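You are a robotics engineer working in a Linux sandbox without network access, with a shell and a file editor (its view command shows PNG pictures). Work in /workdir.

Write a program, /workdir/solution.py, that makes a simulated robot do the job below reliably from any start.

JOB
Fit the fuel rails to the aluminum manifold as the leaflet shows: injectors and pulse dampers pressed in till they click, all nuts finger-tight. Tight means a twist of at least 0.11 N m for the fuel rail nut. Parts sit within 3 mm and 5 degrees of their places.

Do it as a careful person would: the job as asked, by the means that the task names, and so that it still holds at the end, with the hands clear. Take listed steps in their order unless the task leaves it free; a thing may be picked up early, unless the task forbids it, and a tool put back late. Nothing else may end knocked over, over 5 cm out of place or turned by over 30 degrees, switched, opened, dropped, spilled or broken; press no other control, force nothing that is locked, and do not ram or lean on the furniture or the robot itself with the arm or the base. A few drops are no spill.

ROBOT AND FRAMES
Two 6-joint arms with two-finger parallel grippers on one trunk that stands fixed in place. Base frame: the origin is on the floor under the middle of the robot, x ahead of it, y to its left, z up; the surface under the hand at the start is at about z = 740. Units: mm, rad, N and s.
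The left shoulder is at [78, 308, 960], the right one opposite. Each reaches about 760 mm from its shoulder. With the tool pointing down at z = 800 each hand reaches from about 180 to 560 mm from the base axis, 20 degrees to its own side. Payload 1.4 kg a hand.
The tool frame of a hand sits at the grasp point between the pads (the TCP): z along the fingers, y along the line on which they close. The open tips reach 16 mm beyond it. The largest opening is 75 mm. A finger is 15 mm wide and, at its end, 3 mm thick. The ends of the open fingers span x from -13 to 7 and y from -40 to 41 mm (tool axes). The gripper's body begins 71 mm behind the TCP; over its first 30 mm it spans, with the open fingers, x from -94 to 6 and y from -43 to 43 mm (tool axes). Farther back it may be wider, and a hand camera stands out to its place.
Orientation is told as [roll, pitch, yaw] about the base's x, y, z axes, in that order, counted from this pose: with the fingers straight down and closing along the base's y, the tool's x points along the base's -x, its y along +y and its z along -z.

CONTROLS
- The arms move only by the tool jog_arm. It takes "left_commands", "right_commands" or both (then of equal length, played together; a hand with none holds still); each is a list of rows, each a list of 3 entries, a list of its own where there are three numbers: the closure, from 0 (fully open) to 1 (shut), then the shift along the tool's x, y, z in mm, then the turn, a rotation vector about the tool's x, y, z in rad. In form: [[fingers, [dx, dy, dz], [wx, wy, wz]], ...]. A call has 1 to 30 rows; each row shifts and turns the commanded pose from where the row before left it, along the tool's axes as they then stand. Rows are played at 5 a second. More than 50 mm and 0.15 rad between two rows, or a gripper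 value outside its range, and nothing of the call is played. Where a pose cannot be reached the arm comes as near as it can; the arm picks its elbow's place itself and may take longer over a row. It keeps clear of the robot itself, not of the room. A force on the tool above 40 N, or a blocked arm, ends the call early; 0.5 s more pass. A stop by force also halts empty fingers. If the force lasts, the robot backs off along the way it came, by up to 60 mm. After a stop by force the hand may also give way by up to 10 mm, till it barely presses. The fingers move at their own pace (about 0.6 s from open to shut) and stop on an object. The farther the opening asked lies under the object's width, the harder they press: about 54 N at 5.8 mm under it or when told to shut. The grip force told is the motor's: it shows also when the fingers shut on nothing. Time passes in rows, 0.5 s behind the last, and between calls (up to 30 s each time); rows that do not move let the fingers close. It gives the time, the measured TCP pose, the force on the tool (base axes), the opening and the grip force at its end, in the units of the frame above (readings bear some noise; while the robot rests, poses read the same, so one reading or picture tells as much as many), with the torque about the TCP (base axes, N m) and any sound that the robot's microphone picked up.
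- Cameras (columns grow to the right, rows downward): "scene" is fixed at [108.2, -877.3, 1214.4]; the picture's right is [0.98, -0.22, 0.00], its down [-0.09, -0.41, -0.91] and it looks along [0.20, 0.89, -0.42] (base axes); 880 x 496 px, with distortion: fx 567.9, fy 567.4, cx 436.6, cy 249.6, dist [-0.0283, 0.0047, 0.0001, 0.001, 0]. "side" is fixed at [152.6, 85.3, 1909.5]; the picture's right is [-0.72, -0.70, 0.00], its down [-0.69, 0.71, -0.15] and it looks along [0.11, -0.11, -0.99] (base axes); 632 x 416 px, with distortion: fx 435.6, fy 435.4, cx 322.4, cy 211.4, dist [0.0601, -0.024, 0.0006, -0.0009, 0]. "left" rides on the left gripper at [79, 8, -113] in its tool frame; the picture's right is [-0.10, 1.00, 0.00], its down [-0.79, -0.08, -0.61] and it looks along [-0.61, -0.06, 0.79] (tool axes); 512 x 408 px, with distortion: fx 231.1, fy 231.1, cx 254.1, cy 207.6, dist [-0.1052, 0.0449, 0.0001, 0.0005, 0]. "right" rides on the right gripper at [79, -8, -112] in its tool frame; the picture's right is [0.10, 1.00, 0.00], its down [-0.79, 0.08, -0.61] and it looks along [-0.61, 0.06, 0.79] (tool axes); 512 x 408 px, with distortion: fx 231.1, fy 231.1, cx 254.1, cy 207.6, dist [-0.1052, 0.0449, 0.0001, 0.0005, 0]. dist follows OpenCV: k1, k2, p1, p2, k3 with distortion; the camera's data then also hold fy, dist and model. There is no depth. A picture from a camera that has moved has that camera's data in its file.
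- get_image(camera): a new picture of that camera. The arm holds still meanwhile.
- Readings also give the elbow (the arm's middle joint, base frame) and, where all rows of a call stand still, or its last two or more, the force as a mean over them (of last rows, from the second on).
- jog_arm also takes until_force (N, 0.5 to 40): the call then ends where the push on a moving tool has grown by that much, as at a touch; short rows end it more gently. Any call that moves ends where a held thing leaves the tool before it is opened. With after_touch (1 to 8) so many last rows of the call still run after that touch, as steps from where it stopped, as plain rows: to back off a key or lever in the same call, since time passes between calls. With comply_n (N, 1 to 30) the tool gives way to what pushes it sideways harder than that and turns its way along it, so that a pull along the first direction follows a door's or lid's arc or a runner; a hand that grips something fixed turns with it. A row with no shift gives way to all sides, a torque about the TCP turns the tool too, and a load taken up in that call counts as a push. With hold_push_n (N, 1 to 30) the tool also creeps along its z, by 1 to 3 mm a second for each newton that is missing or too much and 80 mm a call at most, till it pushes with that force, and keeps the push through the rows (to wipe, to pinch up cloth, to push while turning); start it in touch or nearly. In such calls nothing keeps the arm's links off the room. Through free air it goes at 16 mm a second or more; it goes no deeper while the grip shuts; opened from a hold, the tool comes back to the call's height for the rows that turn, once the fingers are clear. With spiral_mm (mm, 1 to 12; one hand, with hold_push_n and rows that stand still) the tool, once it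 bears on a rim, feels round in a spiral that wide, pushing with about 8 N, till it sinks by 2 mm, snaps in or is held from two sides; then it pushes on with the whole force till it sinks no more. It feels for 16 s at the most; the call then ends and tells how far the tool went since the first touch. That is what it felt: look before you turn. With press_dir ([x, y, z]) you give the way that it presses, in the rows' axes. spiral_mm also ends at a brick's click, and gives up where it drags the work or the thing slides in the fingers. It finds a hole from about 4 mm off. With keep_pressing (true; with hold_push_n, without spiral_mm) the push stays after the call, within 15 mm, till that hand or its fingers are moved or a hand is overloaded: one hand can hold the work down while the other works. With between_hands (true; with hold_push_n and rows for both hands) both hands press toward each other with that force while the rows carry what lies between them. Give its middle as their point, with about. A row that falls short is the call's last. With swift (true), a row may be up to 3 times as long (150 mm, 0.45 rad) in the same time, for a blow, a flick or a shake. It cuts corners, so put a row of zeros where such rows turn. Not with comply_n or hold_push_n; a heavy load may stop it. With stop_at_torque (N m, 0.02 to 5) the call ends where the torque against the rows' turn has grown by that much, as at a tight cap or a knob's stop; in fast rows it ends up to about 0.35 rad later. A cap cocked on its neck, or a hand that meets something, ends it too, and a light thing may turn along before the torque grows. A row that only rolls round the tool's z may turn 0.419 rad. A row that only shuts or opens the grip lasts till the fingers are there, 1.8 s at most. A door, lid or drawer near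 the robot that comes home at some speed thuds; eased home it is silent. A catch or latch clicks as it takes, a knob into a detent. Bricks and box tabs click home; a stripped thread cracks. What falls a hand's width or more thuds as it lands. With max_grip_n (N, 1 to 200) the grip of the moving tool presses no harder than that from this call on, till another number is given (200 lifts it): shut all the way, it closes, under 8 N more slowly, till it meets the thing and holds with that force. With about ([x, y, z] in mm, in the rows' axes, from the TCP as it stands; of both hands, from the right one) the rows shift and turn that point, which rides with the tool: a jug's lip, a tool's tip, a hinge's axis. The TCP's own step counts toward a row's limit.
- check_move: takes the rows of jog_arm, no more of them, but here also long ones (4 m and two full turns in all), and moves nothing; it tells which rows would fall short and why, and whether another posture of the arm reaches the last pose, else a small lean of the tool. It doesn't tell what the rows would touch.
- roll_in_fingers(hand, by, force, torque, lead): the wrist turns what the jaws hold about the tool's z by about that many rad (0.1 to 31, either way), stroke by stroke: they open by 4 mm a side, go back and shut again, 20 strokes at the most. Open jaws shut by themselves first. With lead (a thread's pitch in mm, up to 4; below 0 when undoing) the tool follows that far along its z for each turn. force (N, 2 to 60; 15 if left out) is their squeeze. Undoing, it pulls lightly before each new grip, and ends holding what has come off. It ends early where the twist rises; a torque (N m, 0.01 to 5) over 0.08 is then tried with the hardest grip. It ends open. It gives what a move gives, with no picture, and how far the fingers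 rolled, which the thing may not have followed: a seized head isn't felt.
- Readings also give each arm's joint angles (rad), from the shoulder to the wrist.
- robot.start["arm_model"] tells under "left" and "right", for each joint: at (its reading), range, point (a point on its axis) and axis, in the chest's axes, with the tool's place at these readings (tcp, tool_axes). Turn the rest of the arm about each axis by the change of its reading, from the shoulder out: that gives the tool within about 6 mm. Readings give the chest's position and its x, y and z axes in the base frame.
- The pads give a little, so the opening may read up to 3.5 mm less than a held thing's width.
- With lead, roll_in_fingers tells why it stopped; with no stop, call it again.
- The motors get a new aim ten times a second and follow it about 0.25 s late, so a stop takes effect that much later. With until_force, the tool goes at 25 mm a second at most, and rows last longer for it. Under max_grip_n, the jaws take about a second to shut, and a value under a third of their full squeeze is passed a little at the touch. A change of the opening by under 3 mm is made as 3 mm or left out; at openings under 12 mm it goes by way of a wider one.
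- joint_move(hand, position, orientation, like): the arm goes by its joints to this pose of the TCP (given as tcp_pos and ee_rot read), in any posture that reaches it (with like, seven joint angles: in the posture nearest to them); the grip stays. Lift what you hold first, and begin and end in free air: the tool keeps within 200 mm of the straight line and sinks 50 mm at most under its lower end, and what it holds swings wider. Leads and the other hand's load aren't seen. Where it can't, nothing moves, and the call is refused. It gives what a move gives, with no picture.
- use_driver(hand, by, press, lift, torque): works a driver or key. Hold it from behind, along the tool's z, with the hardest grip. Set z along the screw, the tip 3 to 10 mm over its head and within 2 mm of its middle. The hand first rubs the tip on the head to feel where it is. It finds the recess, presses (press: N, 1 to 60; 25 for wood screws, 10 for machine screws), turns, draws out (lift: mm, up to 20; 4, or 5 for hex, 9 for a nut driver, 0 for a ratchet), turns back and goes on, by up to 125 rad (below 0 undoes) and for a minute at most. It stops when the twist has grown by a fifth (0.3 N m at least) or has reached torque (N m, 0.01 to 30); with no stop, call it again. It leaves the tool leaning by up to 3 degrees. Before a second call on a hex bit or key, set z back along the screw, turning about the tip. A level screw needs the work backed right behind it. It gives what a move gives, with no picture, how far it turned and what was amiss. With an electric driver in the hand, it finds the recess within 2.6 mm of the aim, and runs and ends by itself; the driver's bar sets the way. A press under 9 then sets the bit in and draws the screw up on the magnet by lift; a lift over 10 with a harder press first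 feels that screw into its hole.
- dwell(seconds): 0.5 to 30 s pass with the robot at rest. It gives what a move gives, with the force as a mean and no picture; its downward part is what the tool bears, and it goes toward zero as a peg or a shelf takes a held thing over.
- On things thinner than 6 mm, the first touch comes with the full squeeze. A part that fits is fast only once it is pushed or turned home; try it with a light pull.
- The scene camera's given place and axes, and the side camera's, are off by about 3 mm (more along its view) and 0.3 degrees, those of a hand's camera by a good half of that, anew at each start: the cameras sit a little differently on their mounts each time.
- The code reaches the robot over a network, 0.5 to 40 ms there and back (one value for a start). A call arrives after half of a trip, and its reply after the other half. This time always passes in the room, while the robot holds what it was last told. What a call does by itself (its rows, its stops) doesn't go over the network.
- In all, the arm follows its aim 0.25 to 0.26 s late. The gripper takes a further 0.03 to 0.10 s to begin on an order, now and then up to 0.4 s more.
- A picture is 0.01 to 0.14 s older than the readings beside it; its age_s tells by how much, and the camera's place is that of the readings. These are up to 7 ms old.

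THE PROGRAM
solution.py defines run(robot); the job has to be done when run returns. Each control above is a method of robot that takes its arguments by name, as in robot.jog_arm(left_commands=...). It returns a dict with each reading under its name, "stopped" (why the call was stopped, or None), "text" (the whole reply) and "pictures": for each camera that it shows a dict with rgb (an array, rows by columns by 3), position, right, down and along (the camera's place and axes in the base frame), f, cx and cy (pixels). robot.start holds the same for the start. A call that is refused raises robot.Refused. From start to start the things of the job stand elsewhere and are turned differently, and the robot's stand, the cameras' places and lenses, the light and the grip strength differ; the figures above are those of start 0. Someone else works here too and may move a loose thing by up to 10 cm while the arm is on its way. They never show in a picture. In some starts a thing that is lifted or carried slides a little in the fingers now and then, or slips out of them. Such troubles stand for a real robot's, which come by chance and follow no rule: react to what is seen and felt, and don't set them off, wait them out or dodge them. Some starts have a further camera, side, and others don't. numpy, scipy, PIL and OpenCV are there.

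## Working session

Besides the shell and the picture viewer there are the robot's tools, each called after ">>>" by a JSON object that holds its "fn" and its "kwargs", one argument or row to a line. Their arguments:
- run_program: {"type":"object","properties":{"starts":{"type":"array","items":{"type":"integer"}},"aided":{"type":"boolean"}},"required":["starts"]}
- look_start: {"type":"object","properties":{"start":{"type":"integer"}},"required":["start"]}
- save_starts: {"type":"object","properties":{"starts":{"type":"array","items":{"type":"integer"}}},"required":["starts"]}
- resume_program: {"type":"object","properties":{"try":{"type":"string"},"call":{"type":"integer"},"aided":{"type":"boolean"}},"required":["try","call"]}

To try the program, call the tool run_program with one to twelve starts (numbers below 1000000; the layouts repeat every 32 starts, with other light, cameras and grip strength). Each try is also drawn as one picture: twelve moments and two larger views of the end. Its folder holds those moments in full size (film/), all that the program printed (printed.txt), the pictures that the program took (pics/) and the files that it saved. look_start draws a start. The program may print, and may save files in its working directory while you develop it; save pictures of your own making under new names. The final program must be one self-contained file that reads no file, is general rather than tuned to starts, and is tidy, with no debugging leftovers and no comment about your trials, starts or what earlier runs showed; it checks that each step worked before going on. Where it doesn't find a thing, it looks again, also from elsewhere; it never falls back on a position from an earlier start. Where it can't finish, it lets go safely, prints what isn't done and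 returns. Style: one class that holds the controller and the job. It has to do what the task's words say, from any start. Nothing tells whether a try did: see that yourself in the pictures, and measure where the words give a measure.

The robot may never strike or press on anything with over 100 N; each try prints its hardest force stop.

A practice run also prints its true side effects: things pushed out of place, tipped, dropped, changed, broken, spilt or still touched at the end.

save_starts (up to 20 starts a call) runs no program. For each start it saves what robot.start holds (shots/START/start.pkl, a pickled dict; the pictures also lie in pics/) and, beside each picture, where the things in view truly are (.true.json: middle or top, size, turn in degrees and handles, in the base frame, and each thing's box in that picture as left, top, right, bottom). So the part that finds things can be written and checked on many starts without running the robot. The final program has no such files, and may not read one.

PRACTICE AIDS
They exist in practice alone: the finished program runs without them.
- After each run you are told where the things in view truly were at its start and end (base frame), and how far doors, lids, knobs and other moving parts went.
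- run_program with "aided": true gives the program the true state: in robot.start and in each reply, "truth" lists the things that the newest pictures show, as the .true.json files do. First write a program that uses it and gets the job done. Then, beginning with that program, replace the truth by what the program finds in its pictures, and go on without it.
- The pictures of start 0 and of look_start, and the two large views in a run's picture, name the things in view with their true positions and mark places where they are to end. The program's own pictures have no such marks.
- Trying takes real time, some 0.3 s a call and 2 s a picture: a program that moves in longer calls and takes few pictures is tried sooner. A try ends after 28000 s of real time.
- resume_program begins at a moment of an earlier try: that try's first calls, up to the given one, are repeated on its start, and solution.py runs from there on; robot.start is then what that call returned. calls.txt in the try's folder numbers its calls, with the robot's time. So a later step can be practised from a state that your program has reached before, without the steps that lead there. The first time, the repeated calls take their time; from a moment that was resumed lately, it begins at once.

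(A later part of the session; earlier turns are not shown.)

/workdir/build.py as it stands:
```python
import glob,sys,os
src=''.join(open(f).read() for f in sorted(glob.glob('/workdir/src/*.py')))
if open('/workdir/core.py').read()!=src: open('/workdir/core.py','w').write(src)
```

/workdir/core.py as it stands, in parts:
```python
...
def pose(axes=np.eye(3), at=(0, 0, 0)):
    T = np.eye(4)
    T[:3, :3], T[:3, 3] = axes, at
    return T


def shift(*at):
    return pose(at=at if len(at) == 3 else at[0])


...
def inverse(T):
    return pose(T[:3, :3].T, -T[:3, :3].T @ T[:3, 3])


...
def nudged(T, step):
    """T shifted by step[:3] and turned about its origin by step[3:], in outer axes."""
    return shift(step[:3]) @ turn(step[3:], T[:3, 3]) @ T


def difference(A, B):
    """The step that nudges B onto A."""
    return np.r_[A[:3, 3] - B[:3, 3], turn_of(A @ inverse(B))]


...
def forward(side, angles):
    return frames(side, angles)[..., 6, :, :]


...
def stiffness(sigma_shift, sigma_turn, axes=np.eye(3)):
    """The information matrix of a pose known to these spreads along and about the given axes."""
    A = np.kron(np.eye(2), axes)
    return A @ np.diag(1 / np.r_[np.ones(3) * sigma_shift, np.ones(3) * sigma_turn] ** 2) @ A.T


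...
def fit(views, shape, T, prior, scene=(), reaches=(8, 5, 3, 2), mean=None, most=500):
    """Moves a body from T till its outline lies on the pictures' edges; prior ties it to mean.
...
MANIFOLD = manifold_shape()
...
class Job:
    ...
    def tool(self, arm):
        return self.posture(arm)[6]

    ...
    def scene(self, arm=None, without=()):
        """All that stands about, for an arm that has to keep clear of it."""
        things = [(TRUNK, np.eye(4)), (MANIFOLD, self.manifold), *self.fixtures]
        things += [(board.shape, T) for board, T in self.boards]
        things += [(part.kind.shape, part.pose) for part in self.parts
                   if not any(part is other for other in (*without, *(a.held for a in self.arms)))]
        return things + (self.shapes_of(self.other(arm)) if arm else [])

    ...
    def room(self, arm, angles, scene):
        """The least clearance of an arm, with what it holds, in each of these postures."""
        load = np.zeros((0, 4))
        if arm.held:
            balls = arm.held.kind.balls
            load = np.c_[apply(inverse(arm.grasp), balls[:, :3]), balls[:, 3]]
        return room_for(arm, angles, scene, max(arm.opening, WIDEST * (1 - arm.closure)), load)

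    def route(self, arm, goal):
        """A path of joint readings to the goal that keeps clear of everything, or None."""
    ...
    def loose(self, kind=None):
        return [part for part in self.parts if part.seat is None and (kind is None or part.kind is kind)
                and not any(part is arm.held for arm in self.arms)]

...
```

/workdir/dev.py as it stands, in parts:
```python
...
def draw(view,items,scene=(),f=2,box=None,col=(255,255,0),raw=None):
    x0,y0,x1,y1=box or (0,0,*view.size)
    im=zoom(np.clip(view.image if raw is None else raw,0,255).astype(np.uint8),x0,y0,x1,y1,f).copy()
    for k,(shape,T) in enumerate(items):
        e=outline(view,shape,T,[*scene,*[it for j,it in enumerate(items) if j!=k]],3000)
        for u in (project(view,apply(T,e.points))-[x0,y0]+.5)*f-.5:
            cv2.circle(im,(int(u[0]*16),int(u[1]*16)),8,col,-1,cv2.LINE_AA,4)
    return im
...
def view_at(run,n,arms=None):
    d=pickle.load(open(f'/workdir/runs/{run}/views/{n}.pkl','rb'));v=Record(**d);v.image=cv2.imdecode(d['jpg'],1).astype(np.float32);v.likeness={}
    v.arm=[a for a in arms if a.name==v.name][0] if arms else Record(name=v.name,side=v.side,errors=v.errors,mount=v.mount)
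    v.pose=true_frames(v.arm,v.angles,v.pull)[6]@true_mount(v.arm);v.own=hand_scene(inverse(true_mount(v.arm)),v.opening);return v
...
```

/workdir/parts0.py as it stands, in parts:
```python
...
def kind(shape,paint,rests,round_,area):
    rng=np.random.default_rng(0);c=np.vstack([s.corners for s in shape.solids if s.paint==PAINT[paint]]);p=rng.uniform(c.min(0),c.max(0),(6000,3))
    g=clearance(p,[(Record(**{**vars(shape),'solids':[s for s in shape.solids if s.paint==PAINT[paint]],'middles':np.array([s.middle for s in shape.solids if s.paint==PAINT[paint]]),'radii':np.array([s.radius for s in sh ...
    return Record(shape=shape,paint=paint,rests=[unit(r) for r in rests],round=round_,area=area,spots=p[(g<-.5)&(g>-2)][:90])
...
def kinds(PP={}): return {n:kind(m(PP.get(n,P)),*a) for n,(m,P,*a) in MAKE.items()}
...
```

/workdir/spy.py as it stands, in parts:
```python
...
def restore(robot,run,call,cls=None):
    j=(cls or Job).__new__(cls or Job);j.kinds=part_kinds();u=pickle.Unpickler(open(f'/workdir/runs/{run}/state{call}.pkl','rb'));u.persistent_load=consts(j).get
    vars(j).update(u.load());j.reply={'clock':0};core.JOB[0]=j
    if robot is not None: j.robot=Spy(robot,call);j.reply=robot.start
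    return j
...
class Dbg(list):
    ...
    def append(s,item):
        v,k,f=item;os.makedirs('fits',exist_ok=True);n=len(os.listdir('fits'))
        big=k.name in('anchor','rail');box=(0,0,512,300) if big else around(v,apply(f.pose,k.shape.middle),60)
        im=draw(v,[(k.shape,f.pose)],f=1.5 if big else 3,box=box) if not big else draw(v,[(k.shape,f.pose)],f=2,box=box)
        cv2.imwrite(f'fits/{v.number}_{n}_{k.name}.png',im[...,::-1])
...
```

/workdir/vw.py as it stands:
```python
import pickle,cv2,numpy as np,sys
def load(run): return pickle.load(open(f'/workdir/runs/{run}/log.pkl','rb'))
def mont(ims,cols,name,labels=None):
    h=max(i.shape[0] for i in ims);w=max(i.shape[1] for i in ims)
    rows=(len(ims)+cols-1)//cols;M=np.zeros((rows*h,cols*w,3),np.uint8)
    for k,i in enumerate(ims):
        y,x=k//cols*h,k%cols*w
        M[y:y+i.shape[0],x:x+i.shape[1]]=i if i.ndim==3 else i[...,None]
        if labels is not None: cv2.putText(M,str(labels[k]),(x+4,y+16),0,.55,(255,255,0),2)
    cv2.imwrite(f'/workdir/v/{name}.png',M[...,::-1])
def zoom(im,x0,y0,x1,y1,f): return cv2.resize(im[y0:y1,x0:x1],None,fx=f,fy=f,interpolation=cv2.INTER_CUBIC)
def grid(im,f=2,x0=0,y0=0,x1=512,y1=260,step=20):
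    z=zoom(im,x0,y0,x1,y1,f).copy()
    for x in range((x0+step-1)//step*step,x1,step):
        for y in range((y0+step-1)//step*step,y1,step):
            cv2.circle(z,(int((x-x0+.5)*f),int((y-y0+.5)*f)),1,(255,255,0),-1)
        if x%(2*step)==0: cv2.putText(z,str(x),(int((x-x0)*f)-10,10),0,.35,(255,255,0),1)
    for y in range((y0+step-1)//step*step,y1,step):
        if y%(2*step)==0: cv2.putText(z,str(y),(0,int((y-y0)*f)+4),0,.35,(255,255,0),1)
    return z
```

```bash
cd /workdir && cat src/d_parts.py spy.py m.py ed.py; cut -c1-200 runs/019_start0/out.txt | tail -40; tail -25 runs/019_start0/calls.txt | cut -c1-200
```

```text
# ---------------------------------------------------------------------------
# The things of the job, each with its z axis up as it is fitted and its origin at its foot
# ---------------------------------------------------------------------------

PLATE_FOOT, PLATE_TOP, BOSS_TOP, PORT_TOP, POST_TOP, STUD_TOP = 2.5, 10.5, 32.1, 56.4, 62.7, 111.6
BORES = [(x, y) for x in (66, -66) for y in (-90, 0, 90)]
STUDS = [(x, y) for x in (90, -90) for y in (-45, 45)]
ALONG_X = turn(Y * np.pi / 2)


def mark(radius, height, x=0.0, y=0.0):
    """The dark mouth of a round hole."""
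    return rod("hole", radius, height - 0.1, height + 0.05, shift(x, y, 0))


def manifold_shape():
    solids = [slab("alloy", 84, 146, PLATE_FOOT, PLATE_TOP, 14), slab("alloy", 42, 128, PORT_TOP - 7, PORT_TOP, 14)]
    for x, y in BORES:
        port = shift(20 * np.sign(x), y, 0)
        solids += [slab("alloy", 18.5, 32, PLATE_TOP, PORT_TOP - 7, 10, port),
                   slab("hole", 14.7, 27.8, PORT_TOP - 0.1, PORT_TOP + 0.05, 9.6, port),
                   rod("alloy", 12.8, PLATE_TOP, BOSS_TOP, shift(x, y, 0)), mark(7.3, BOSS_TOP, x, y)]
    for x, y in STUDS:
        at = shift(x, y, 0)
        solids += [rod("alloy", 15, PLATE_FOOT, PLATE_TOP, at), lathe("alloy", [(PLATE_TOP, 12), (22.5, 8.9)], at),
                   rod("alloy", 8.9, PLATE_TOP, POST_TOP, at), rod("black", 3.4, POST_TOP, STUD_TOP - 13.7, at),
                   lathe("black", [(STUD_TOP - 13.7, 3.72), (STUD_TOP - 1.5, 3.72), (STUD_TOP, 2.2)], at),
                   mark(4.13, PLATE_TOP, 66 * np.sign(x), 132 * np.sign(y))]
    return body(solids, 3)


MANIFOLD = manifold_shape()
LEAFLET_LEAN = 0.53
LEAFLET = body([slab("paper", 0.5, 210, 0, 297, place=shift(0, 0, 9) @ turn(LEAFLET_LEAN * Y))], 6)


def wedge(half_width):
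    """The room that the leaflet and its stand take, from the foot of its face back."""
    return body([solid("paper", [(x, y, z) for y in (-half_width, half_width)
                                 for x, z in ((-6, 0), (148, 268), (170, 268), (170, 0))])], 999)


def injector_shape():
    plug = [(x, y, z) for x in (6, 20.7) for y in (-6.1, 6.1) for z in (37, 48.6)]
    return body([lathe("black", [(0, 3.7), (3.2, 5.8), (14.4, 5.8)]),
                 lathe("seal", [(6.4, 5.8), (7.2, 6.9), (9.1, 6.9), (9.9, 5.8)]),
                 rod("steel", 9.3, 14.4, 17.2), rod("steel", 8.2, 17.2, 25.4),
                 lathe("teal", [(25.4, 8.2), (48.5, 8.2), (49.5, 7.2)]), rod("teal", 5.2, 49.5, 56),
                 lathe("black", [(55.9, 6.0), (56.8, 6.9), (58.8, 6.9), (59.7, 6.0)]),
                 lathe("teal", [(59.7, 6.4), (62, 6.4), (64, 4.5)]), solid("teal", plug)], 1.5)


def spacer_shape():
    return body([lathe("black", [(0, 7.1), (0.6, 7.6), (36.4, 7.6), (37, 7.1)]),
                 mark(4.2, 37), rod("hole", 4.2, -0.05, 0.1)], 1.5)


def rail_shape():
    axis = shift(0, 0, 22.7) @ ALONG_X
    solids = [rod("red", 8.25, -107.7, 132.2, axis), rod("red", 8.6, 28, 41.8, shift(118, 0, 0)),
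              rod("steel", 3.0, -128.5, -107.7, axis, 12)]
    solids += [lathe("red", [(0, 9.2), (1.2, 10.1), (14, 10.1), (17, 7)], shift(x, 0, 0)) for x in (-90, 0, 90)]
    for x in (-45, 45):
        eye, root = rod("red", 10.8, 28.3, 30.9, shift(x, -24, 0)), slab("red", 10.8, 1, 28.3, 30.9, 0, shift(x, -2, 0))
        solids += [solid("red", np.vstack([eye.corners, root.corners])), mark(4.4, 30.9, x, -24)]
    return body(solids, 2.5)


def nut_shape(sides=6, radius=7.55):
    return body([lathe("brass", [(0, 8.1), (1.3, 8.1), (3.2, 6.5)]),
                 lathe("brass", [(1, radius), (10, radius), (10.8, radius - 0.8)], sides=sides),
                 mark(3.3, 10.8), rod("hole", 3.3, -0.05, 0.1)], 1.0)


def damper_shape():
    return body([lathe("brass", [(0, 3), (1.3, 4.1), (9.9, 4.1)]),
                 lathe("brass", [(9.9, 12.7), (11.2, 15), (17.5, 15.2), (23.9, 14.8), (27, 12.2)])], 1.5)


PLAY = 9.0  # how much wider than the part the fingers usually stand as they come and go


def inside_pad(points):
    """How far inside the outline of a finger's face these points lie, in the tool's axes."""
    x, z = points[..., 0], points[..., 2]
    return np.minimum.reduce([FINGER[0, 0] - z, FINGER[0, 1] - x, z + 60,
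                              0.8 * (x - np.interp(-z, -FINGER[:, 0], FINGER[:, 2]))])


def pinches(shape, tools, give=0.45):
    """Of these tool poses in a part's axes, those that pinch it well: centred on it, with their widths and demerits."""
    found, surface = [], shape.points[shape.paints != PAINT["hole"]]
    for T in tools:
        points = apply(inverse(T), surface)
        depth = inside_pad(points)
        if depth.max() < 2.4 or points[np.abs(points[:, 1]) < 45, 2].min() < -55:
            continue
        faces, contacts = [], []
        for way in (-1, 1):
            out = way * points[:, 1]
            faces.append(out[depth > -1.2].max())
            contacts.append(np.flatnonzero((depth > 0) & (out > faces[-1] - give)))
        if min(map(len, contacts)) < 1:
            continue
        spots = [points[rows][:, ::2] for rows in contacts]
        lengths = [np.hypot(*np.ptp(s, axis=0)) for s in spots]
        hold = min(depth[rows].max() for rows in contacts)
        askew = np.maximum(spots[0].min(0), spots[1].min(0)) - np.minimum(spots[0].max(0), spots[1].max(0))
        if hold > 2.4 and askew.max() < 0.3 and sum(faces) < 66:
            found.append((T @ shift(0, (faces[1] - faces[0]) / 2, 0), sum(faces),
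                          14 / hold ** 2 + 4 / (min(lengths) + 2) + 0.002 * np.hypot(*spots[0].mean(0) - [0, 6]) ** 2))
    tools, widths, demerits = zip(*found) if found else (np.zeros((0, 4, 4)), (), ())
    return Record(tools=np.array(tools), widths=np.array(widths), demerits=np.array(demerits),
                  plays=np.full(len(widths), PLAY))


def grasps_of(shape, lines, leans, give=0.45):
    """The usual grasps. Each line is a frame whose y is a way to close through its origin; the tool leans about it."""
    bites = (-2, 0, 2), (0, 0, 7), (1, 0, 11)
    return pinches(shape, [line @ spin(1, lean) @ FINGERS_DOWN @ shift(np.negative(bite))
                           for line, lean, bite in itertools.product(lines, np.radians(leans), bites)], give)


def kind_of(name, shape, paint, rests, area, lines, leans, balls, twins=(np.eye(4),), pinched=None, give=0.45):
    """A kind of part. Rests are the ways in its own axes that may point up as it lies; twins leave it alike."""
    painted, pinched = body([s for s in shape.solids if s.paint == PAINT[paint]], 99), pinched or shape
    points = np.random.default_rng(0).uniform(painted.corners.min(0), painted.corners.max(0), (6000, 3))
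    depth = clearance(points, [(painted, np.eye(4))])
    return Record(name=name, shape=shape, paint=paint, area=area, round=len(twins) > 1, twins=np.array(twins),
                  rests=unit(np.array(rests)[:, :3]), tolls=np.array(rests)[:, 3], balls=np.array(balls, float),
                  spots=points[(depth < -0.5) & (depth > -2)][:90], pinched=pinched, give=give,
                  grasps=grasps_of(pinched, lines, leans, give))


SPINS = spin(2, np.radians(np.arange(0, 360, 15)))
LEANS = sorted({way * lean for lean in (0, 12, 24, 33, 40, 45, 50, 57, 66, 78, 90) for way in (-1, 1)})
ALL_ROUND = sorted({half + lean for lean in LEANS for half in (0, 180)} - {270})


def part_kinds():
    tube = [shift(x, 0, 22.7) @ spin(0, np.radians(tilt)) @ half for x in (-68, -20, 0, 20, 68)
            for tilt in range(-48, 49, 8) for half in SPINS[::12]]
    return {kind.name: kind for kind in [
        kind_of("injector", injector_shape(), "teal", [(-0.16, 1, -0.02, 0), (-0.16, -1, -0.02, 0)], 550,
                [shift(0, 0, z) @ T for z in (30, 42.8) for T in SPINS], LEANS,
                [(0, 0, z, 8) for z in range(8, 60, 8)] + [(14, 0, 43, 8)]),
        kind_of("spacer", spacer_shape(), "black", [(0, 0, 1, 0), (1, 0, 0, 5)], 300,
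                [shift(0, 0, z) for z in (18.5, 28)], LEANS, [(0, 0, z, 7.6) for z in (7.6, 15, 22, 29.4)],
                [*SPINS, *(turn(np.pi * X, 18.5 * Z) @ SPINS)]),
        kind_of("rail", rail_shape(), "red", [(0, 0, 1, 0)], 3000, tube, (-40, -28, -14, 0, 14, 28, 40),
                [(x, 0, 22.7, 9) for x in range(-122, 130, 13)] + [(x, 0, 10, 10) for x in (-90, 0, 90)]
                + [(x, -26, 29.6, 9) for x in (-45, 45)] + [(118, 0, 34, 9)]),
        kind_of("nut", nut_shape(), "brass", [(0, 0, 1, 0), (0, 0, -1, 0), (1, 0, 0.14, 2)], 150,
                [shift(0, 0, z) for z in (3.5, 7.3, 9.5)], ALL_ROUND, [(0, 0, 5.4, 8)], SPINS, nut_shape(24, 7.1), 1.1),
        kind_of("damper", damper_shape(), "brass", [(0, 0, 1, 2), (0, 0, -1, 0), (1, 0, 0, 3)], 600,
                [shift(0, 0, 17.5)], ALL_ROUND, [(0, 0, 17, 15), (0, 0, 4, 4)], SPINS)]}


def board(half_x, half_y, height, usual, holes):
    """A wooden tray with its holes (x, y, radius), and its usual place beside the manifold."""
    shape = body([slab("wood", half_x, half_y, 0, height, 4), *[mark(r, height, x, y) for x, y, r in holes]], 3)
    return Record(shape=shape, half=np.array([half_x, half_y]), height=height, usual=usual, holes=np.array(holes))


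RACK = board(89, 70, 22.4, (-16, 292), [(x, y, 7.6) for x in (-58, 0, 58) for y in (-31, 31)])
TRAY = board(95, 97.5, 16, (-16, -300), [(x, y, 8.7) for x in (62, 7.5) for y in (60.5, 8)]
             + [(x, -54, 5.5) for x in (65.5, 1.5)])
COLLAR = 14.4
RAIL_FOOT = POST_TOP + 37 - 28.3


def seats():
    """Where each part belongs, in the manifold's axes, and how far it has to be lowered into its place."""
    rails = [shift(66, 0, RAIL_FOOT) @ spin(2, np.pi / 2), shift(-66, 0, RAIL_FOOT) @ spin(2, -np.pi / 2)]
    places = {"injector": ([shift(x, y, BOSS_TOP - COLLAR) @ spin(2, -np.pi / 2) for x, y in BORES], COLLAR),
              "spacer": ([shift(x, y, POST_TOP) for x, y in STUDS], STUD_TOP - POST_TOP),
              "rail": (rails, 12.0),
              "nut": ([shift(x, y, STUD_TOP - 2) for x, y in STUDS], 2.0),
              "damper": ([T @ shift(118, 0, 41.8 - 9.9) for T in rails], 9.9)}
    return {name: [Record(place=T, depth=depth, part=None) for T in poses] for name, (poses, depth) in places.items()}
from dev import *
import core,os,traceback,re
cv2.setNumThreads(1)
STD=re.compile(r'^(clock|left_|right_|chest|left joints allow|right joints allow)|joints allow a turn')
class Spy:
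    def __init__(s,robot,calls=0): s.robot=robot;s.start=robot.start;s.Refused=robot.Refused;s.calls=calls;s.truth=robot.start.get('truth')
    def __getattr__(s,name):
        def f(**k):
            s.calls+=1
            try: r=getattr(s.robot,name)(**k)
            except s.Refused as e: core.log('REFUSED',name,e);raise
            if r.get('truth'): s.truth=r['truth']
            t=' / '.join(l for l in r['text'].split('\n') if l.strip() and not STD.search(l))
            if name!='get_image' and t: core.log(name,r['stopped'],'>>',t[:420])
            return r
        return f
class P(pickle.Pickler):
    def persistent_id(s,o): return s.ids.get(id(o))
def consts(j): return {**{'kind'+n:k for n,k in j.kinds.items()},'RACK':RACK,'TRAY':TRAY}
def checkpoint(j,tag=''):
    with open(f'state{j.robot.calls}.pkl','wb') as f:
        p=P(f);p.ids={id(o):n for n,o in consts(j).items()};p.dump({k:v for k,v in vars(j).items() if k not in('robot','kinds','reply')})
    core.log('CHECKPOINT',j.robot.calls,tag)
def restore(robot,run,call,cls=None):
    j=(cls or Job).__new__(cls or Job);j.kinds=part_kinds();u=pickle.Unpickler(open(f'/workdir/runs/{run}/state{call}.pkl','rb'));u.persistent_load=consts(j).get
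    vars(j).update(u.load());j.reply={'clock':0};core.JOB[0]=j
    if robot is not None: j.robot=Spy(robot,call);j.reply=robot.start
    return j
def start_no(): return int(re.findall(r'start(\d+)',os.getcwd())[-1])
class Dbg(list):
    "saves each fit as a small picture instead of keeping it"
    def append(s,item):
        v,k,f=item;os.makedirs('fits',exist_ok=True);n=len(os.listdir('fits'))
        big=k.name in('anchor','rail');box=(0,0,512,300) if big else around(v,apply(f.pose,k.shape.middle),60)
        im=draw(v,[(k.shape,f.pose)],f=1.5 if big else 3,box=box) if not big else draw(v,[(k.shape,f.pose)],f=2,box=box)
        cv2.imwrite(f'fits/{v.number}_{n}_{k.name}.png',im[...,::-1])
def truth(j,name,cam='scene'):
    j.robot.get_image(camera=cam)
    return [t for t in j.robot.truth if name in t['name']]
import sys,glob
from dev import *
# m.py run n1 n2 ... : views ; f<n> : fits ; p<n>: pics
r=sys.argv[1];ims=[];L=[]
box=(130,40,390,280);f=2;cols=3
for a in sys.argv[2:]:
    if '=' in a: exec(a);continue
    if a[0]=='f':
        for p in sorted(glob.glob(f'runs/{r}/fits/{a[1:]}_*')): ims.append(cv2.imread(p)[...,::-1]);L.append(p.split('/')[-1][:-4])
    else: ims.append(zoom(u8(view_at(r,int(a))),*box,f));L.append(a)
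if os.path.exists('v/a.png'): os.remove('v/a.png')
mont(ims,min(cols,len(ims)),'a',L)
def sub(f,a,b):
    f='/workdir/src/'+f if '/' not in f else f
    s=open(f).read();assert s.count(a)==1,(s.count(a),a);open(f,'w').write(s.replace(a,b))
def between(f,a,b,new):
    "replace from the start of a up to (not including) b"
    f='/workdir/src/'+f if '/' not in f else f
    s=open(f).read();assert s.count(a)==1,(s.count(a),a);i=s.index(a);j=s.index(b,i+len(a)) if b else len(s);open(f,'w').write(s[:i]+new+s[j:])
 514 #295 8.187701962923487 l@[ 337 -125] t0 l12 w14.2 | l@seat[489   7] t0 l12 w14.2
 523 #297    confirm nut 0.64 [3.34 0.4  0.09]
 527 #300       settle 2 [ 1.11 -0.38  0.2 ]
 528 #301    shut 15.8 14.2 [0.89 0.8  0.02]
 529 #303    grasp 7 0.53 43 [-0.65  0.18 -0.03] [-0.35 -1.63  0.07]
 529 #303 take True
 529 #303 4.786200251422076 l@seat[489   7] t0 l14 w15.8
 529 #303 range [415. 225.]
 533 #305    drift [ 0.03 -0.08 -1.1 ]
 534 #307    drift [ 0.17  0.37 -0.61]
 535 #309    drift [-0.27  0.05 -0.95]
 536 #311    anchor 0.08 329 [ 0.99 -0.41  0.93  0.2   0.06 -0.07]
 536 #311    grasp 7 0.08 32 [0.22 0.06 0.11] [-0.1   0.29  0.02]
Traceback (most recent call last):
  File "<string>", line 10, in run
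ValueError: matmul: Input operand 0 does not have enough dimensions (has 0, gufunc core with signature (n?,k),(k,m?)->(n?,m?) requires 1)
287 505.0 s jog_arm
288 506.3 s jog_arm
289 507.3 s jog_arm
290 508.6 s jog_arm
291 509.9 s jog_arm
292 511.5 s jog_arm
293 512.6 s jog_arm
294 514.0 s jog_arm
295 514.0 s get_image
296 522.9 s jog_arm
297 523.0 s get_image
298 524.2 s jog_arm
299 525.3 s jog_arm
300 526.6 s jog_arm
301 527.8 s jog_arm
302 528.9 s jog_arm
303 529.0 s get_image
304 533.4 s jog_arm
305 533.5 s get_image
306 534.2 s jog_arm
307 534.2 s get_image
308 535.0 s jog_arm
309 535.0 s get_image
310 535.8 s jog_arm
311 535.8 s get_image
```

View /workdir/runs/019_start0/film.png

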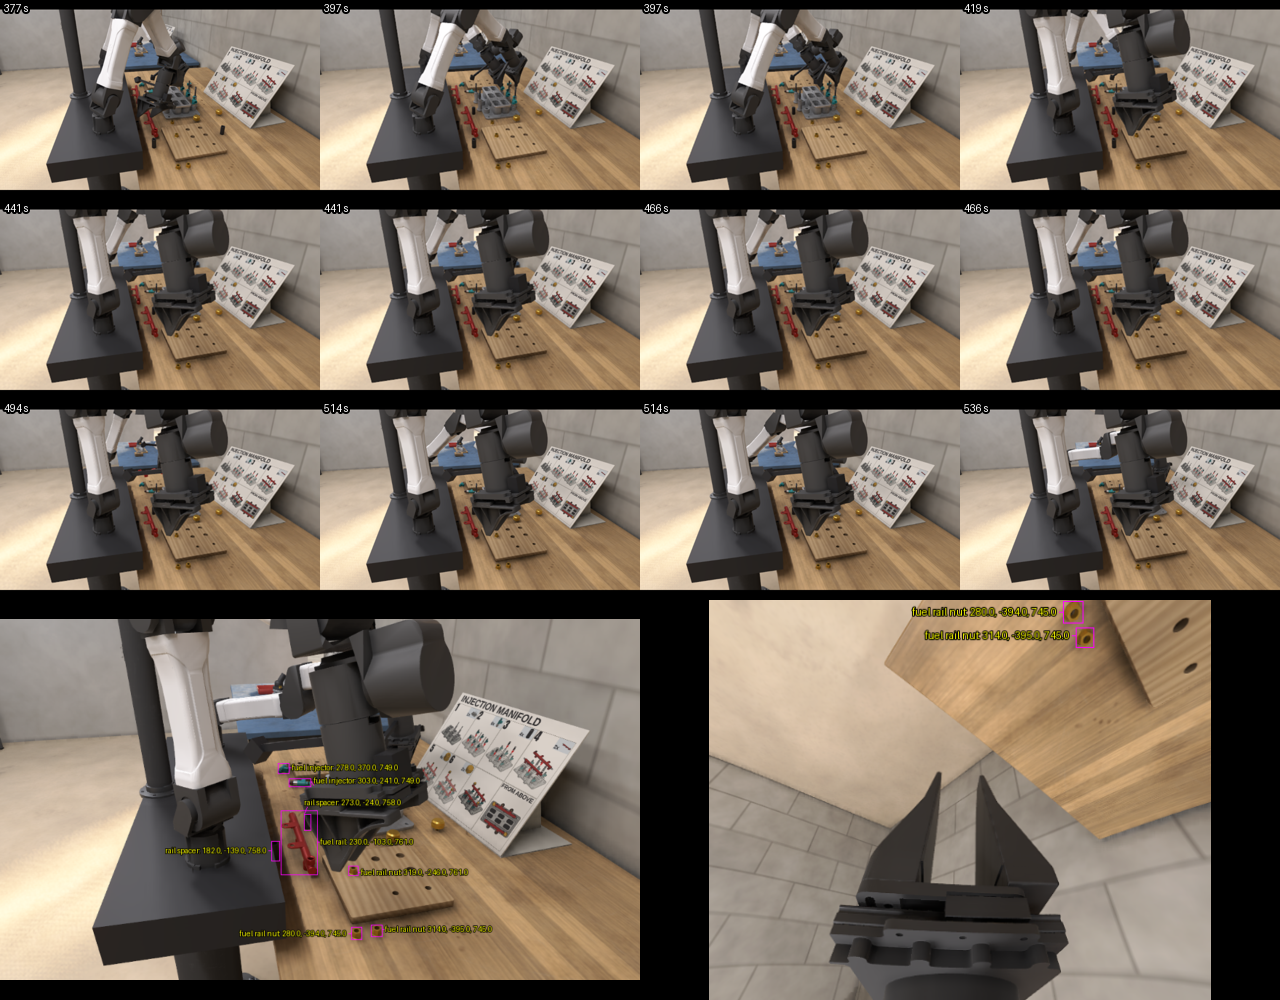

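```bash
cd /workdir && export OMP_NUM_THREADS=1 && ls runs/019_start0 runs/019_start0/views runs/019_start0/film && python m.py 019_start0 "box=(0,0,512,408)" f=1.2 297 303 311 && cat dev.py | head -60
```

```text
runs/019_start0:
calls.txt
film
film.png
fits
out.txt
pics
printed.txt
solution.py
views

runs/019_start0/film:
00_377s.png
01_397s.png
02_397s.png
03_419s.png
04_441s.png
05_441s.png
06_466s.png
07_466s.png
08_494s.png
09_514s.png
10_514s.png
11_536s.png

runs/019_start0/views:
297.pkl
303.pkl
311.pkl
import subprocess,pickle,sys,time,os
exec(open('/workdir/build.py').read())
from core import *
from vw import *
np.set_printoptions(precision=2,suppress=True,linewidth=170)
def draw(view,items,scene=(),f=2,box=None,col=(255,255,0),raw=None):
    x0,y0,x1,y1=box or (0,0,*view.size)
    im=zoom(np.clip(view.image if raw is None else raw,0,255).astype(np.uint8),x0,y0,x1,y1,f).copy()
    for k,(shape,T) in enumerate(items):
        e=outline(view,shape,T,[*scene,*[it for j,it in enumerate(items) if j!=k]],3000)
        for u in (project(view,apply(T,e.points))-[x0,y0]+.5)*f-.5:
            cv2.circle(im,(int(u[0]*16),int(u[1]*16)),8,col,-1,cv2.LINE_AA,4)
    return im
def around(view,P,r):
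    u=project(view,P);x=int(np.clip(u[0]-r,0,view.size[0]-2*r));y=int(np.clip(u[1]-r,0,view.size[1]-2*r));return (x,y,x+2*r,y+2*r)
def motions(B,alt):
    DP=np.zeros((len(alt),len(B.points),3))
    for i,s in enumerate(B.solids):
        m=np.flatnonzero(B.owners==i)
        if not len(m): continue
        a,b=s.edges[:,0],s.edges[:,1];t=np.clip(((B.points[m][:,None]-a)*(b-a)).sum(2)/((b-a)**2).sum(1),0,1)
        j=np.linalg.norm(a+t[...,None]*(b-a)-B.points[m][:,None],axis=2).argmin(1);t=t[np.arange(len(m)),j][:,None]
        for k,S in enumerate(alt):
            c=S[i].corners
            if c.shape==s.corners.shape and np.allclose(c,s.corners): continue
            d=lambda p:c[np.linalg.norm(p[:,None]-c,axis=2).argmin(1)]-p
            DP[k,m]=np.clip(((1-t)*d(a[j])+t*d(b[j]))/.05,-3,3)
    return DP
def calibrate(make,P,free,groups,iters=5,reaches=(4,3,2,2,2),sig=2.0,verbose=True):
    """groups: list of Record(views,pose,prior,scene); refines shape parameters and each group's pose."""
    P=dict(P);P00=dict(P)
    for g in groups: g.mean=getattr(g,'mean',g.pose)
    for it in range(iters):
        reach=reaches[min(it,len(reaches)-1)];B=make(P);alt=[make({**P,k:P[k]+.05}).solids for k in free];n=len(free)
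        DP=motions(B,alt)
        H=np.eye(n)/sig**2;b=-np.array([P[k]-P00[k] for k in free])/sig**2;sc=[]
        for g in groups:
            r=fit(g.views,B,g.pose,g.prior,getattr(g,'scene',()),reaches=(reach,reach),mean=g.mean,most=1200);g.pose=r.pose;g.score=r.score;sc.append(r.score)
            A=np.zeros((6+n,6+n));c=np.zeros(6+n);A[:6,:6]=g.prior;c[:6]=-g.prior@difference(g.pose,g.mean)
            for v in g.views:
                e=outline(v,B,g.pose,getattr(g,'scene',()),1200)
                if len(e.rows)<4: continue
                f=find_edges(v,e,g.pose,reach);J=slopes(v,apply(g.pose,e.points),f.normal,g.pose[:3,3]);own=B.owners[e.rows]
                Js=np.einsum('nj,knj->nk',J[:,:3]@g.pose[:3,:3],DP[:,e.rows])
                J=np.c_[J,Js];w=e.weights*f.strength/(1+(f.offset/(reach/3))**2)**2
                A+=J.T@(J*w[:,None]);c+=J.T@(w*f.offset)
            K=A[6:,:6]@np.linalg.inv(A[:6,:6]);H+=A[6:,6:]-K@A[:6,6:];b+=c[6:]-K@c[:6]
        d=np.linalg.solve(H,b)*1.3
        for k,x in zip(free,d): P[k]+=x
        if verbose: print('score',round(np.mean(sc),3),'step',round(np.abs(d).max(),2))
    sd=np.sqrt(np.diag(np.linalg.inv(H)))
    print(' '.join(f'{k}={P[k]:.2f}({s:.2f})' for k,s in zip(free,sd)))
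    return P
def views_of(run,f='views.pkl'):
    arms,man,V=pickle.load(open(f'/workdir/runs/{run}/{f}','rb'))
    for v in V:
        v.image=v.image.astype(np.float32);v.likeness={};v.arm=[a for a in arms if a.name==v.name][0]
        v.pose=true_frames(v.arm,v.angles,v.pull)[6]@true_mount(v.arm);v.own=hand_scene(inverse(true_mount(v.arm)),getattr(v,'opening',75))
    return arms,man,V
def u8(v,g=1): return np.clip(v.image*g,0,255).astype(np.uint8)
```

View /workdir/v/a.png

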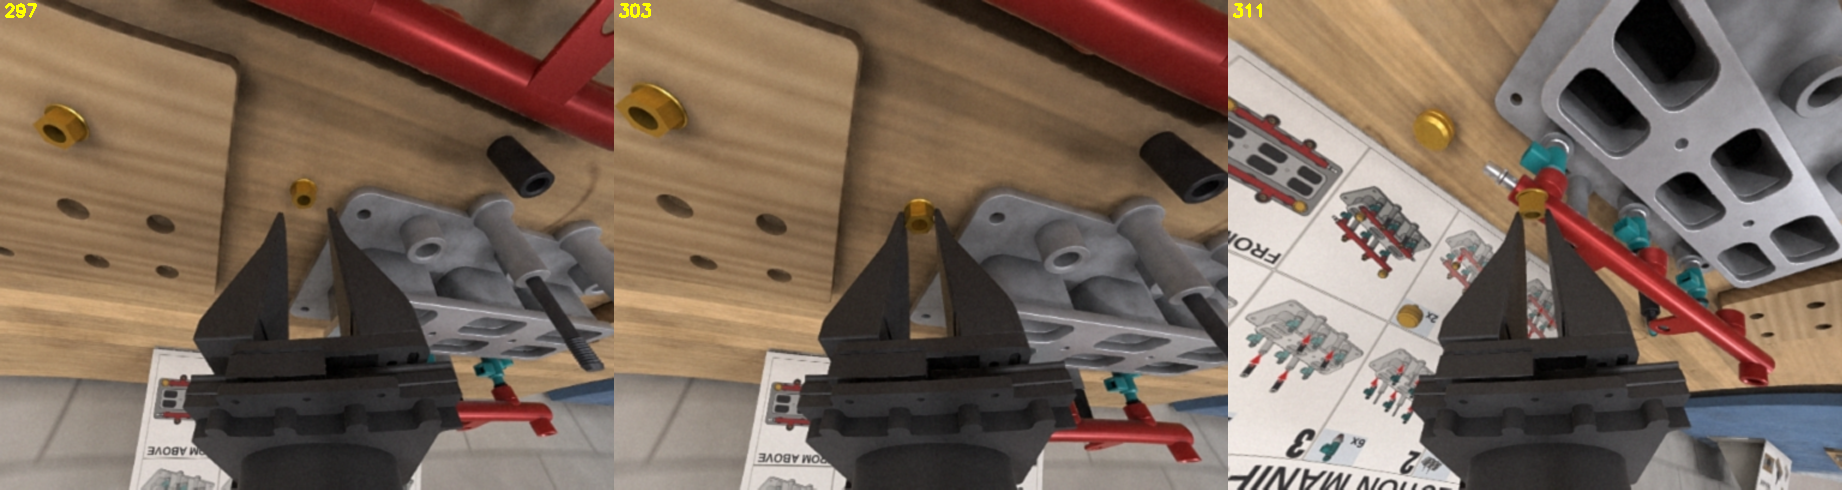

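```bash
cd /workdir && export OMP_NUM_THREADS=1 && cat > t9.py <<'E'
from spy import *
j=restore(None,'018_start0',295)
print(j.manifold[:3,3])
ims=[]
for n in (303,311):
    v=view_at('019_start0',n);print(n,v.angles,v.pull,v.pose[:3,3])
    ims.append(draw(v,[(MANIFOLD,j.manifold)]+[(p.kind.shape,p.pose) for p in j.parts if p.seat],f=1.7))
mont(ims,2,'a')
a=j.arms[0];v0=view_at('019_start0',303);v1=view_at('019_start0',311)
a.angles=v0.angles;a.tool=forward(1,a.angles);a.command=a.tool;a.opening=15.8;a.closure=1
p=min(j.loose(j.kinds['nut']),key=lambda p:np.linalg.norm(p.pose[:2,3]-[337,-125]));a.held=p;a.grasp=inverse(shift(0,0,12)@p.pose)@j.tool(a)
path=j.route(a,v1.angles)
r=j.room(a,path,j.scene(a))
for q,x in list(zip(path,r))[::2]: print(q,forward(1,q)[:3,3],round(x,1))
E
python t9.py | tail -60; cat runs/019_start0/printed.txt | tail -20 | cut -c1-400
```

```text
[399.33  51.54 740.  ]
303 [-1.    1.07 -0.59 -0.63  0.17  1.46] [ 0.72 -1.   -0.99  0.79  0.97 -0.69] [ 244.91 -162.07  870.38]
311 [-0.63  1.13 -1.08 -0.31  0.14  1.61] [ 1.  1. -1.  1.  1.  1.] [ 431.24 -102.94  965.17]
[-1.    1.06 -0.62 -0.6   0.17  1.46] [ 336.73 -153.66  795.96] 18.3
[-1.    1.05 -0.66 -0.54  0.17  1.46] [ 337.21 -154.41  813.39] 25.2
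[-1.    1.03 -0.71 -0.48  0.17  1.46] [ 337.22 -154.41  830.92] 30.0
[-1.    1.02 -0.76 -0.42  0.17  1.46] [ 336.73 -153.66  848.5 ] 30.0
[-0.97  1.   -0.78 -0.39  0.17  1.47] [ 345.81 -146.9   862.9 ] 30.0
[-0.93  0.98 -0.77 -0.38  0.17  1.49] [ 364.31 -133.95  874.08] 30.0
[-0.89  0.95 -0.76 -0.37  0.16  1.5 ] [ 382.08 -120.04  885.2 ] 30.0
[-0.84  0.93 -0.76 -0.36  0.16  1.52] [ 399.07 -105.21  896.26] 30.0
[-0.8   0.9  -0.75 -0.36  0.16  1.54] [415.21 -89.51 907.26] 30.0
[-0.75  0.87 -0.75 -0.35  0.15  1.55] [430.46 -73.01 918.19] 30.0
[-0.71  0.85 -0.74 -0.34  0.15  1.57] [444.77 -55.75 929.04] 30.0
[-0.67  0.82 -0.73 -0.33  0.15  1.59] [458.11 -37.79 939.81] 30.0
[-0.62  0.8  -0.73 -0.32  0.14  1.6 ] [470.43 -19.2  950.5 ] 30.0
[-0.62  0.84 -0.77 -0.32  0.14  1.6 ] [476.83 -24.09 942.21] 30.0
[-0.62  0.89 -0.82 -0.32  0.14  1.6 ] [482.91 -28.75 933.57] 30.0
[-0.62  0.93 -0.87 -0.32  0.14  1.61] [488.64 -33.17 924.59] 30.0
[-0.63  0.98 -0.91 -0.31  0.14  1.61] [494.02 -37.35 915.29] 30.0
[-0.63  1.02 -0.96 -0.31  0.14  1.61] [499.03 -41.27 905.69] 24.5
[-0.63  1.07 -1.01 -0.31  0.14  1.61] [503.67 -44.93 895.8 ] 20.9
[-0.63  1.11 -1.05 -0.31  0.14  1.61] [507.92 -48.31 885.66] 21.4
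```

View /workdir/v/a.png

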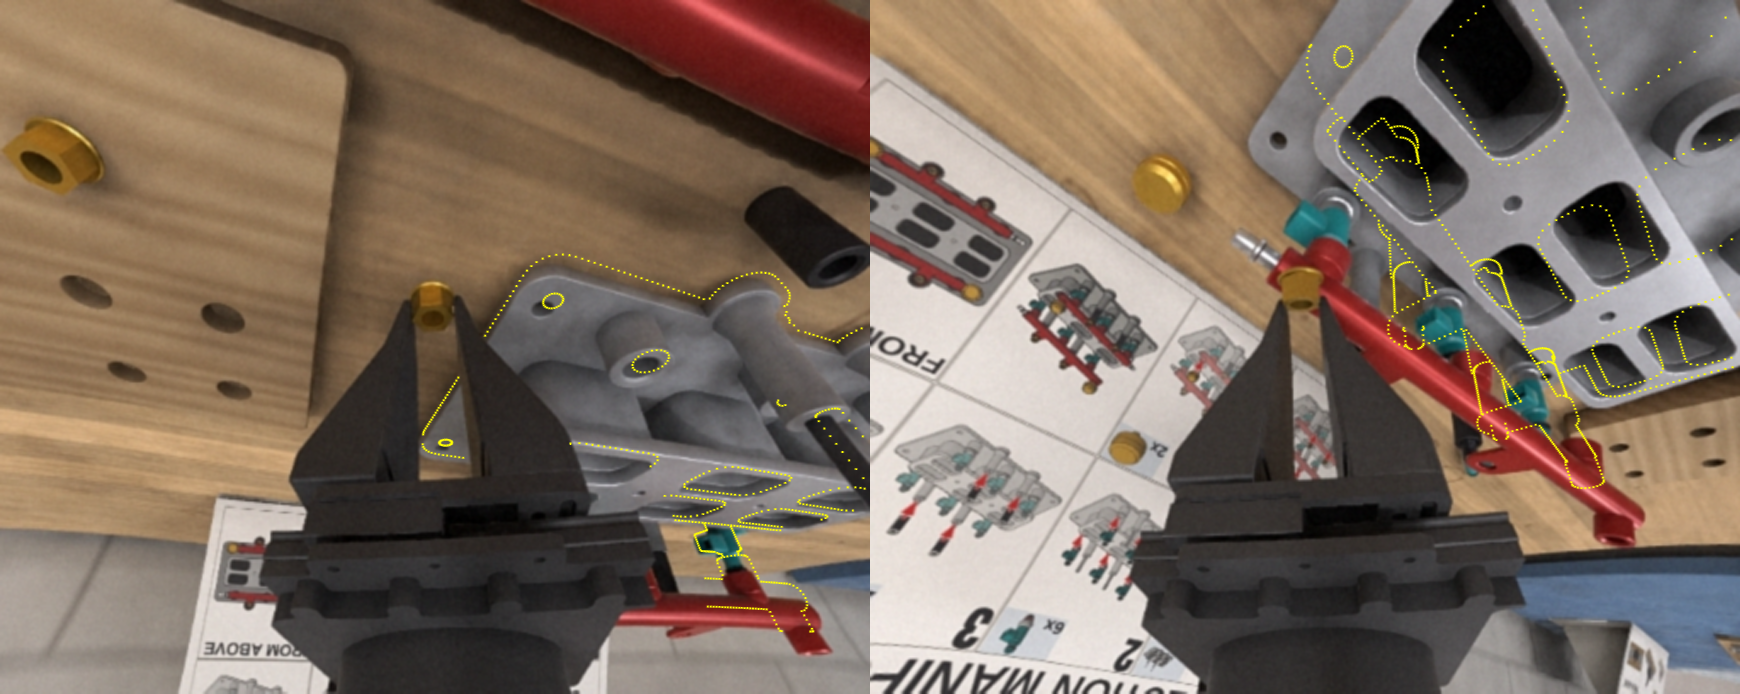

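```bash
cd /workdir && export OMP_NUM_THREADS=1 && cat > t9.py <<'E'
from spy import *
j=restore(None,'018_start0',295)
ims=[]
rg=np.random.default_rng(0)
for n in (297,311):
    v=view_at('019_start0',n)
    best=None
    for k in range(40):
        g=nudged(j.manifold,np.r_[rg.normal(0,12,3),rg.normal(0,.06,3)])
        f=fit([v],MANIFOLD,g,stiffness(40,.2),most=400,reaches=(20,14,10,8,5,3,2))
        if best is None or f.score>best.score:best=f
        if best.score>.55:break
    print(n,best.score,difference(best.pose,j.manifold)*[1,1,1,57,57,57])
    ims.append(draw(v,[(MANIFOLD,best.pose)]+[(p.kind.shape,p.pose) for p in j.parts if not p.seat]+[(b.shape,T) for b,T in j.boards],f=1.7))
mont(ims,2,'a')
E
python t9.py | tail -60; tail -32 runs/018_start0/out.txt | cut -c1-200
```

```text
297 0.6130486025594558 [ 4.72  1.6  -0.44  0.   -0.27  1.09]
311 0.6160371262020662 [27.78 -5.69  6.65  0.63  0.57  9.18]
 443 #242    grasp 0 0.89 46 [-0.51  0.    0.72] [-0.11  0.36  0.  ]
 446 #245       settle 3 [-0.28  0.21  0.84]
 447 #246    feel 0 0 [ 3.53  0.07 -0.26  0.58 -1.11  0.16] [ 0.5 -2.6  7.6]
 451 #250       settle 3 [-0.25  0.44  1.08]
 453 #251    feel 1.7 0 [ 4.41 -1.61 -0.33 -0.04 -0.91  0.05] [-0.1 -0.9  6.3]
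 458 #257       settle 5 [0.76 0.6  0.22]
 460 #258    feel -1.7 0 [ 0.33 -0.65 -2.15  0.18 -0.5   0.12] [-0.7 -1.   4.3]
 464 #262       settle 3 [0.15 0.78 0.19]
 466 #263    feel 0 1.5 [-0.34 -0.48 -8.41 -0.26 -0.42  0.01] [ 0.4 -0.7  2. ]
 468 #264    down [ 0.99  0.59  0.5   0.05 -0.85  0.25] [ 0.7 -0.8  4.7]
 469 #265    press 8.0 [-0.99 -0.17 -2.01 -0.16  0.44 -0.31] [-1.1  0.   8.1]
 470 #266    press 16.0 [-3.78 -2.99 -5.06 -0.21  0.93 -0.95] [ 0.5 -1.4 14.2]
 475 #269 DONE True
 475 #270 TRUTH [([490.0, 95.0, 820.0], 168.0, 0), ([491.0, 5.0, 820.0], -172.0, 0)]
 475 #270 CHECKPOINT 270 
 475 #270 PLAN [3.87 4.21] l@[220 200] t1 l22 w16.5 | l@seat[465  52] t0 l21 w16.5
 481 #272    confirm rail 0.66 [ 0.24 -0.84 -0.55]
 485 #275       settle 3 [0.53 0.73 0.23]
 486 #276    shut 17.4 16.5 [0.65 0.39 0.54]
 487 #278    grasp 0 0.58 143 [-0.62  0.18 -0.02] [1.41 1.16 0.62]
 487 #278 TAKEN True
 487 #278 PLAN 1.5 l@seat[465  52] t0 l21 w17.4
 498 #281    anchor 0.71 545 [ 1.5  -1.44  0.39 -0.3  -0.05  0.03]
 498 #281    grasp 0 0.75 170 [ 0.27 -0.16  1.89] [-2.93 -0.64 -1.36]
 505 #287       settle 6 [1.05 0.76 2.6 ]
 506 #288    feel 0 0 [ -1.48  -0.28 -11.57   0.16   0.61  -0.02] [ 0.1 -0.2  1.6]
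 507 #289    down [-2.08 -1.19 -0.28  0.17  0.62 -0.19] [-3.   1.9  2.9]
 508 #290    press 8.0 [-1.29 -0.94 -1.09 -0.14  0.26 -0.22] [ 0.8 -0.3  6.7]
 510 #291    press 16.0 [-2.61 -1.02 -4.77 -0.07  0.65 -0.18] [-1.4  2.4 13.4]
 514 #294 DONE True
 514 #295 TRUTH [([478.0, 52.0, 832.0], 90.0, 3)]
 514 #295 CHECKPOINT 295 
```

View /workdir/v/a.png

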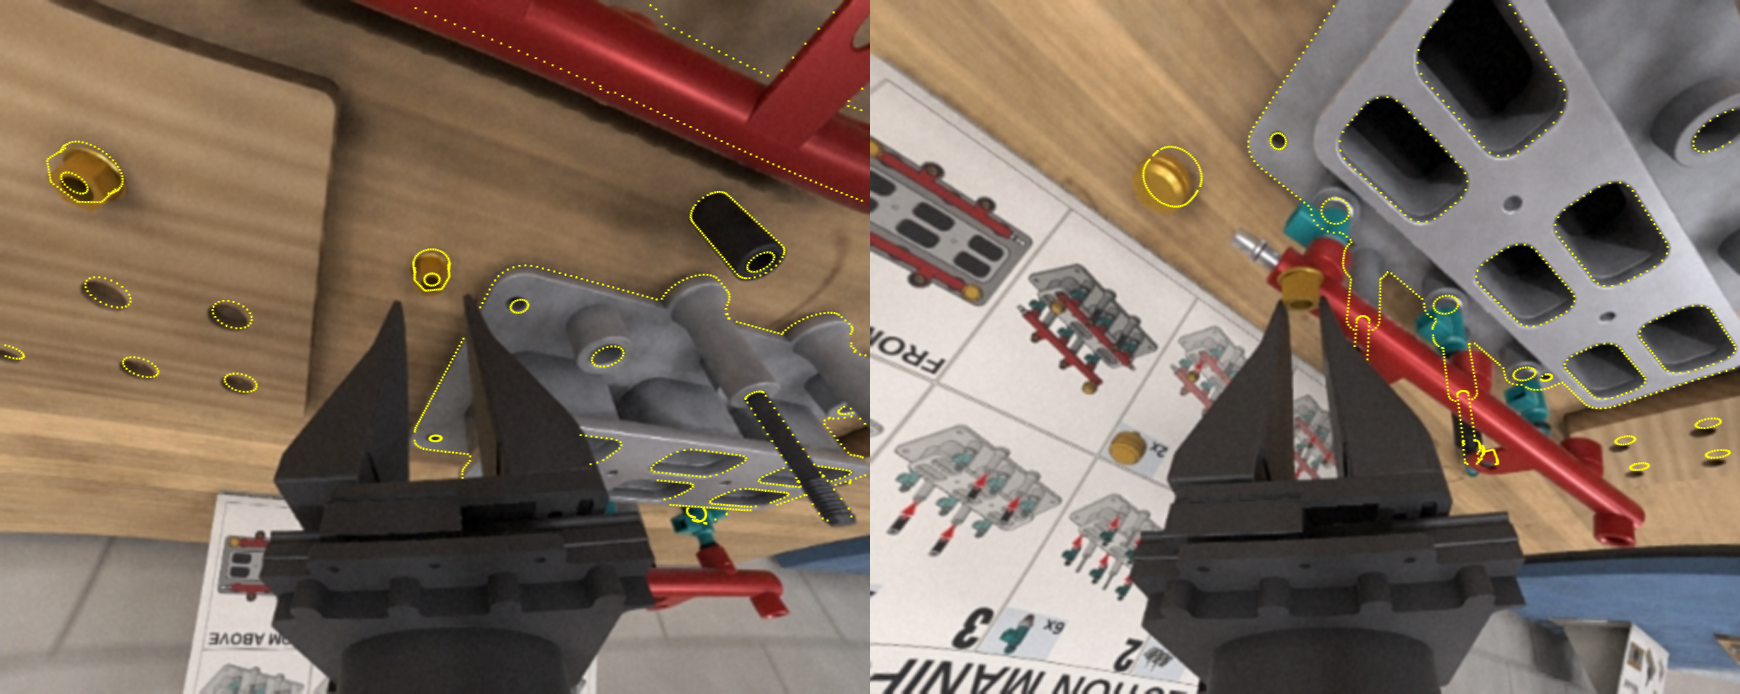

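```bash
cd /workdir && export OMP_NUM_THREADS=1 && ls runs/018_start0/pics | tail -8; ls runs/019_start0/pics | tail; cat runs/019_start0/printed.txt | head; cat > t9.py <<'E'
from spy import *
j=restore(None,'018_start0',295)
R=[p for p in j.parts if p.seat]
ims=[]
v=view_at('019_start0',297)
ims.append(draw(v,[(p.kind.shape,p.pose) for p in R],f=6,box=(340,260,500,390)))
import glob
p=sorted(glob.glob('runs/018_start0/pics/*scene.png'))[-1];print(p)
im=cv2.imread(p)[...,::-1];ims.append(zoom(im,400,150,660,360,3.7))
mont(ims,2,'a')
E
python t9.py | tail -60
```

```text
309_left.json
309_left.png
315_left.json
315_left.png
318_left.json
318_left.png
333_scene.json
333_scene.png
344_left.json
344_left.png
346_left.json
346_left.png
348_left.json
348_left.png
350_left.json
350_left.png
352_left.json
352_left.png
runs/018_start0/pics/333_scene.png
```

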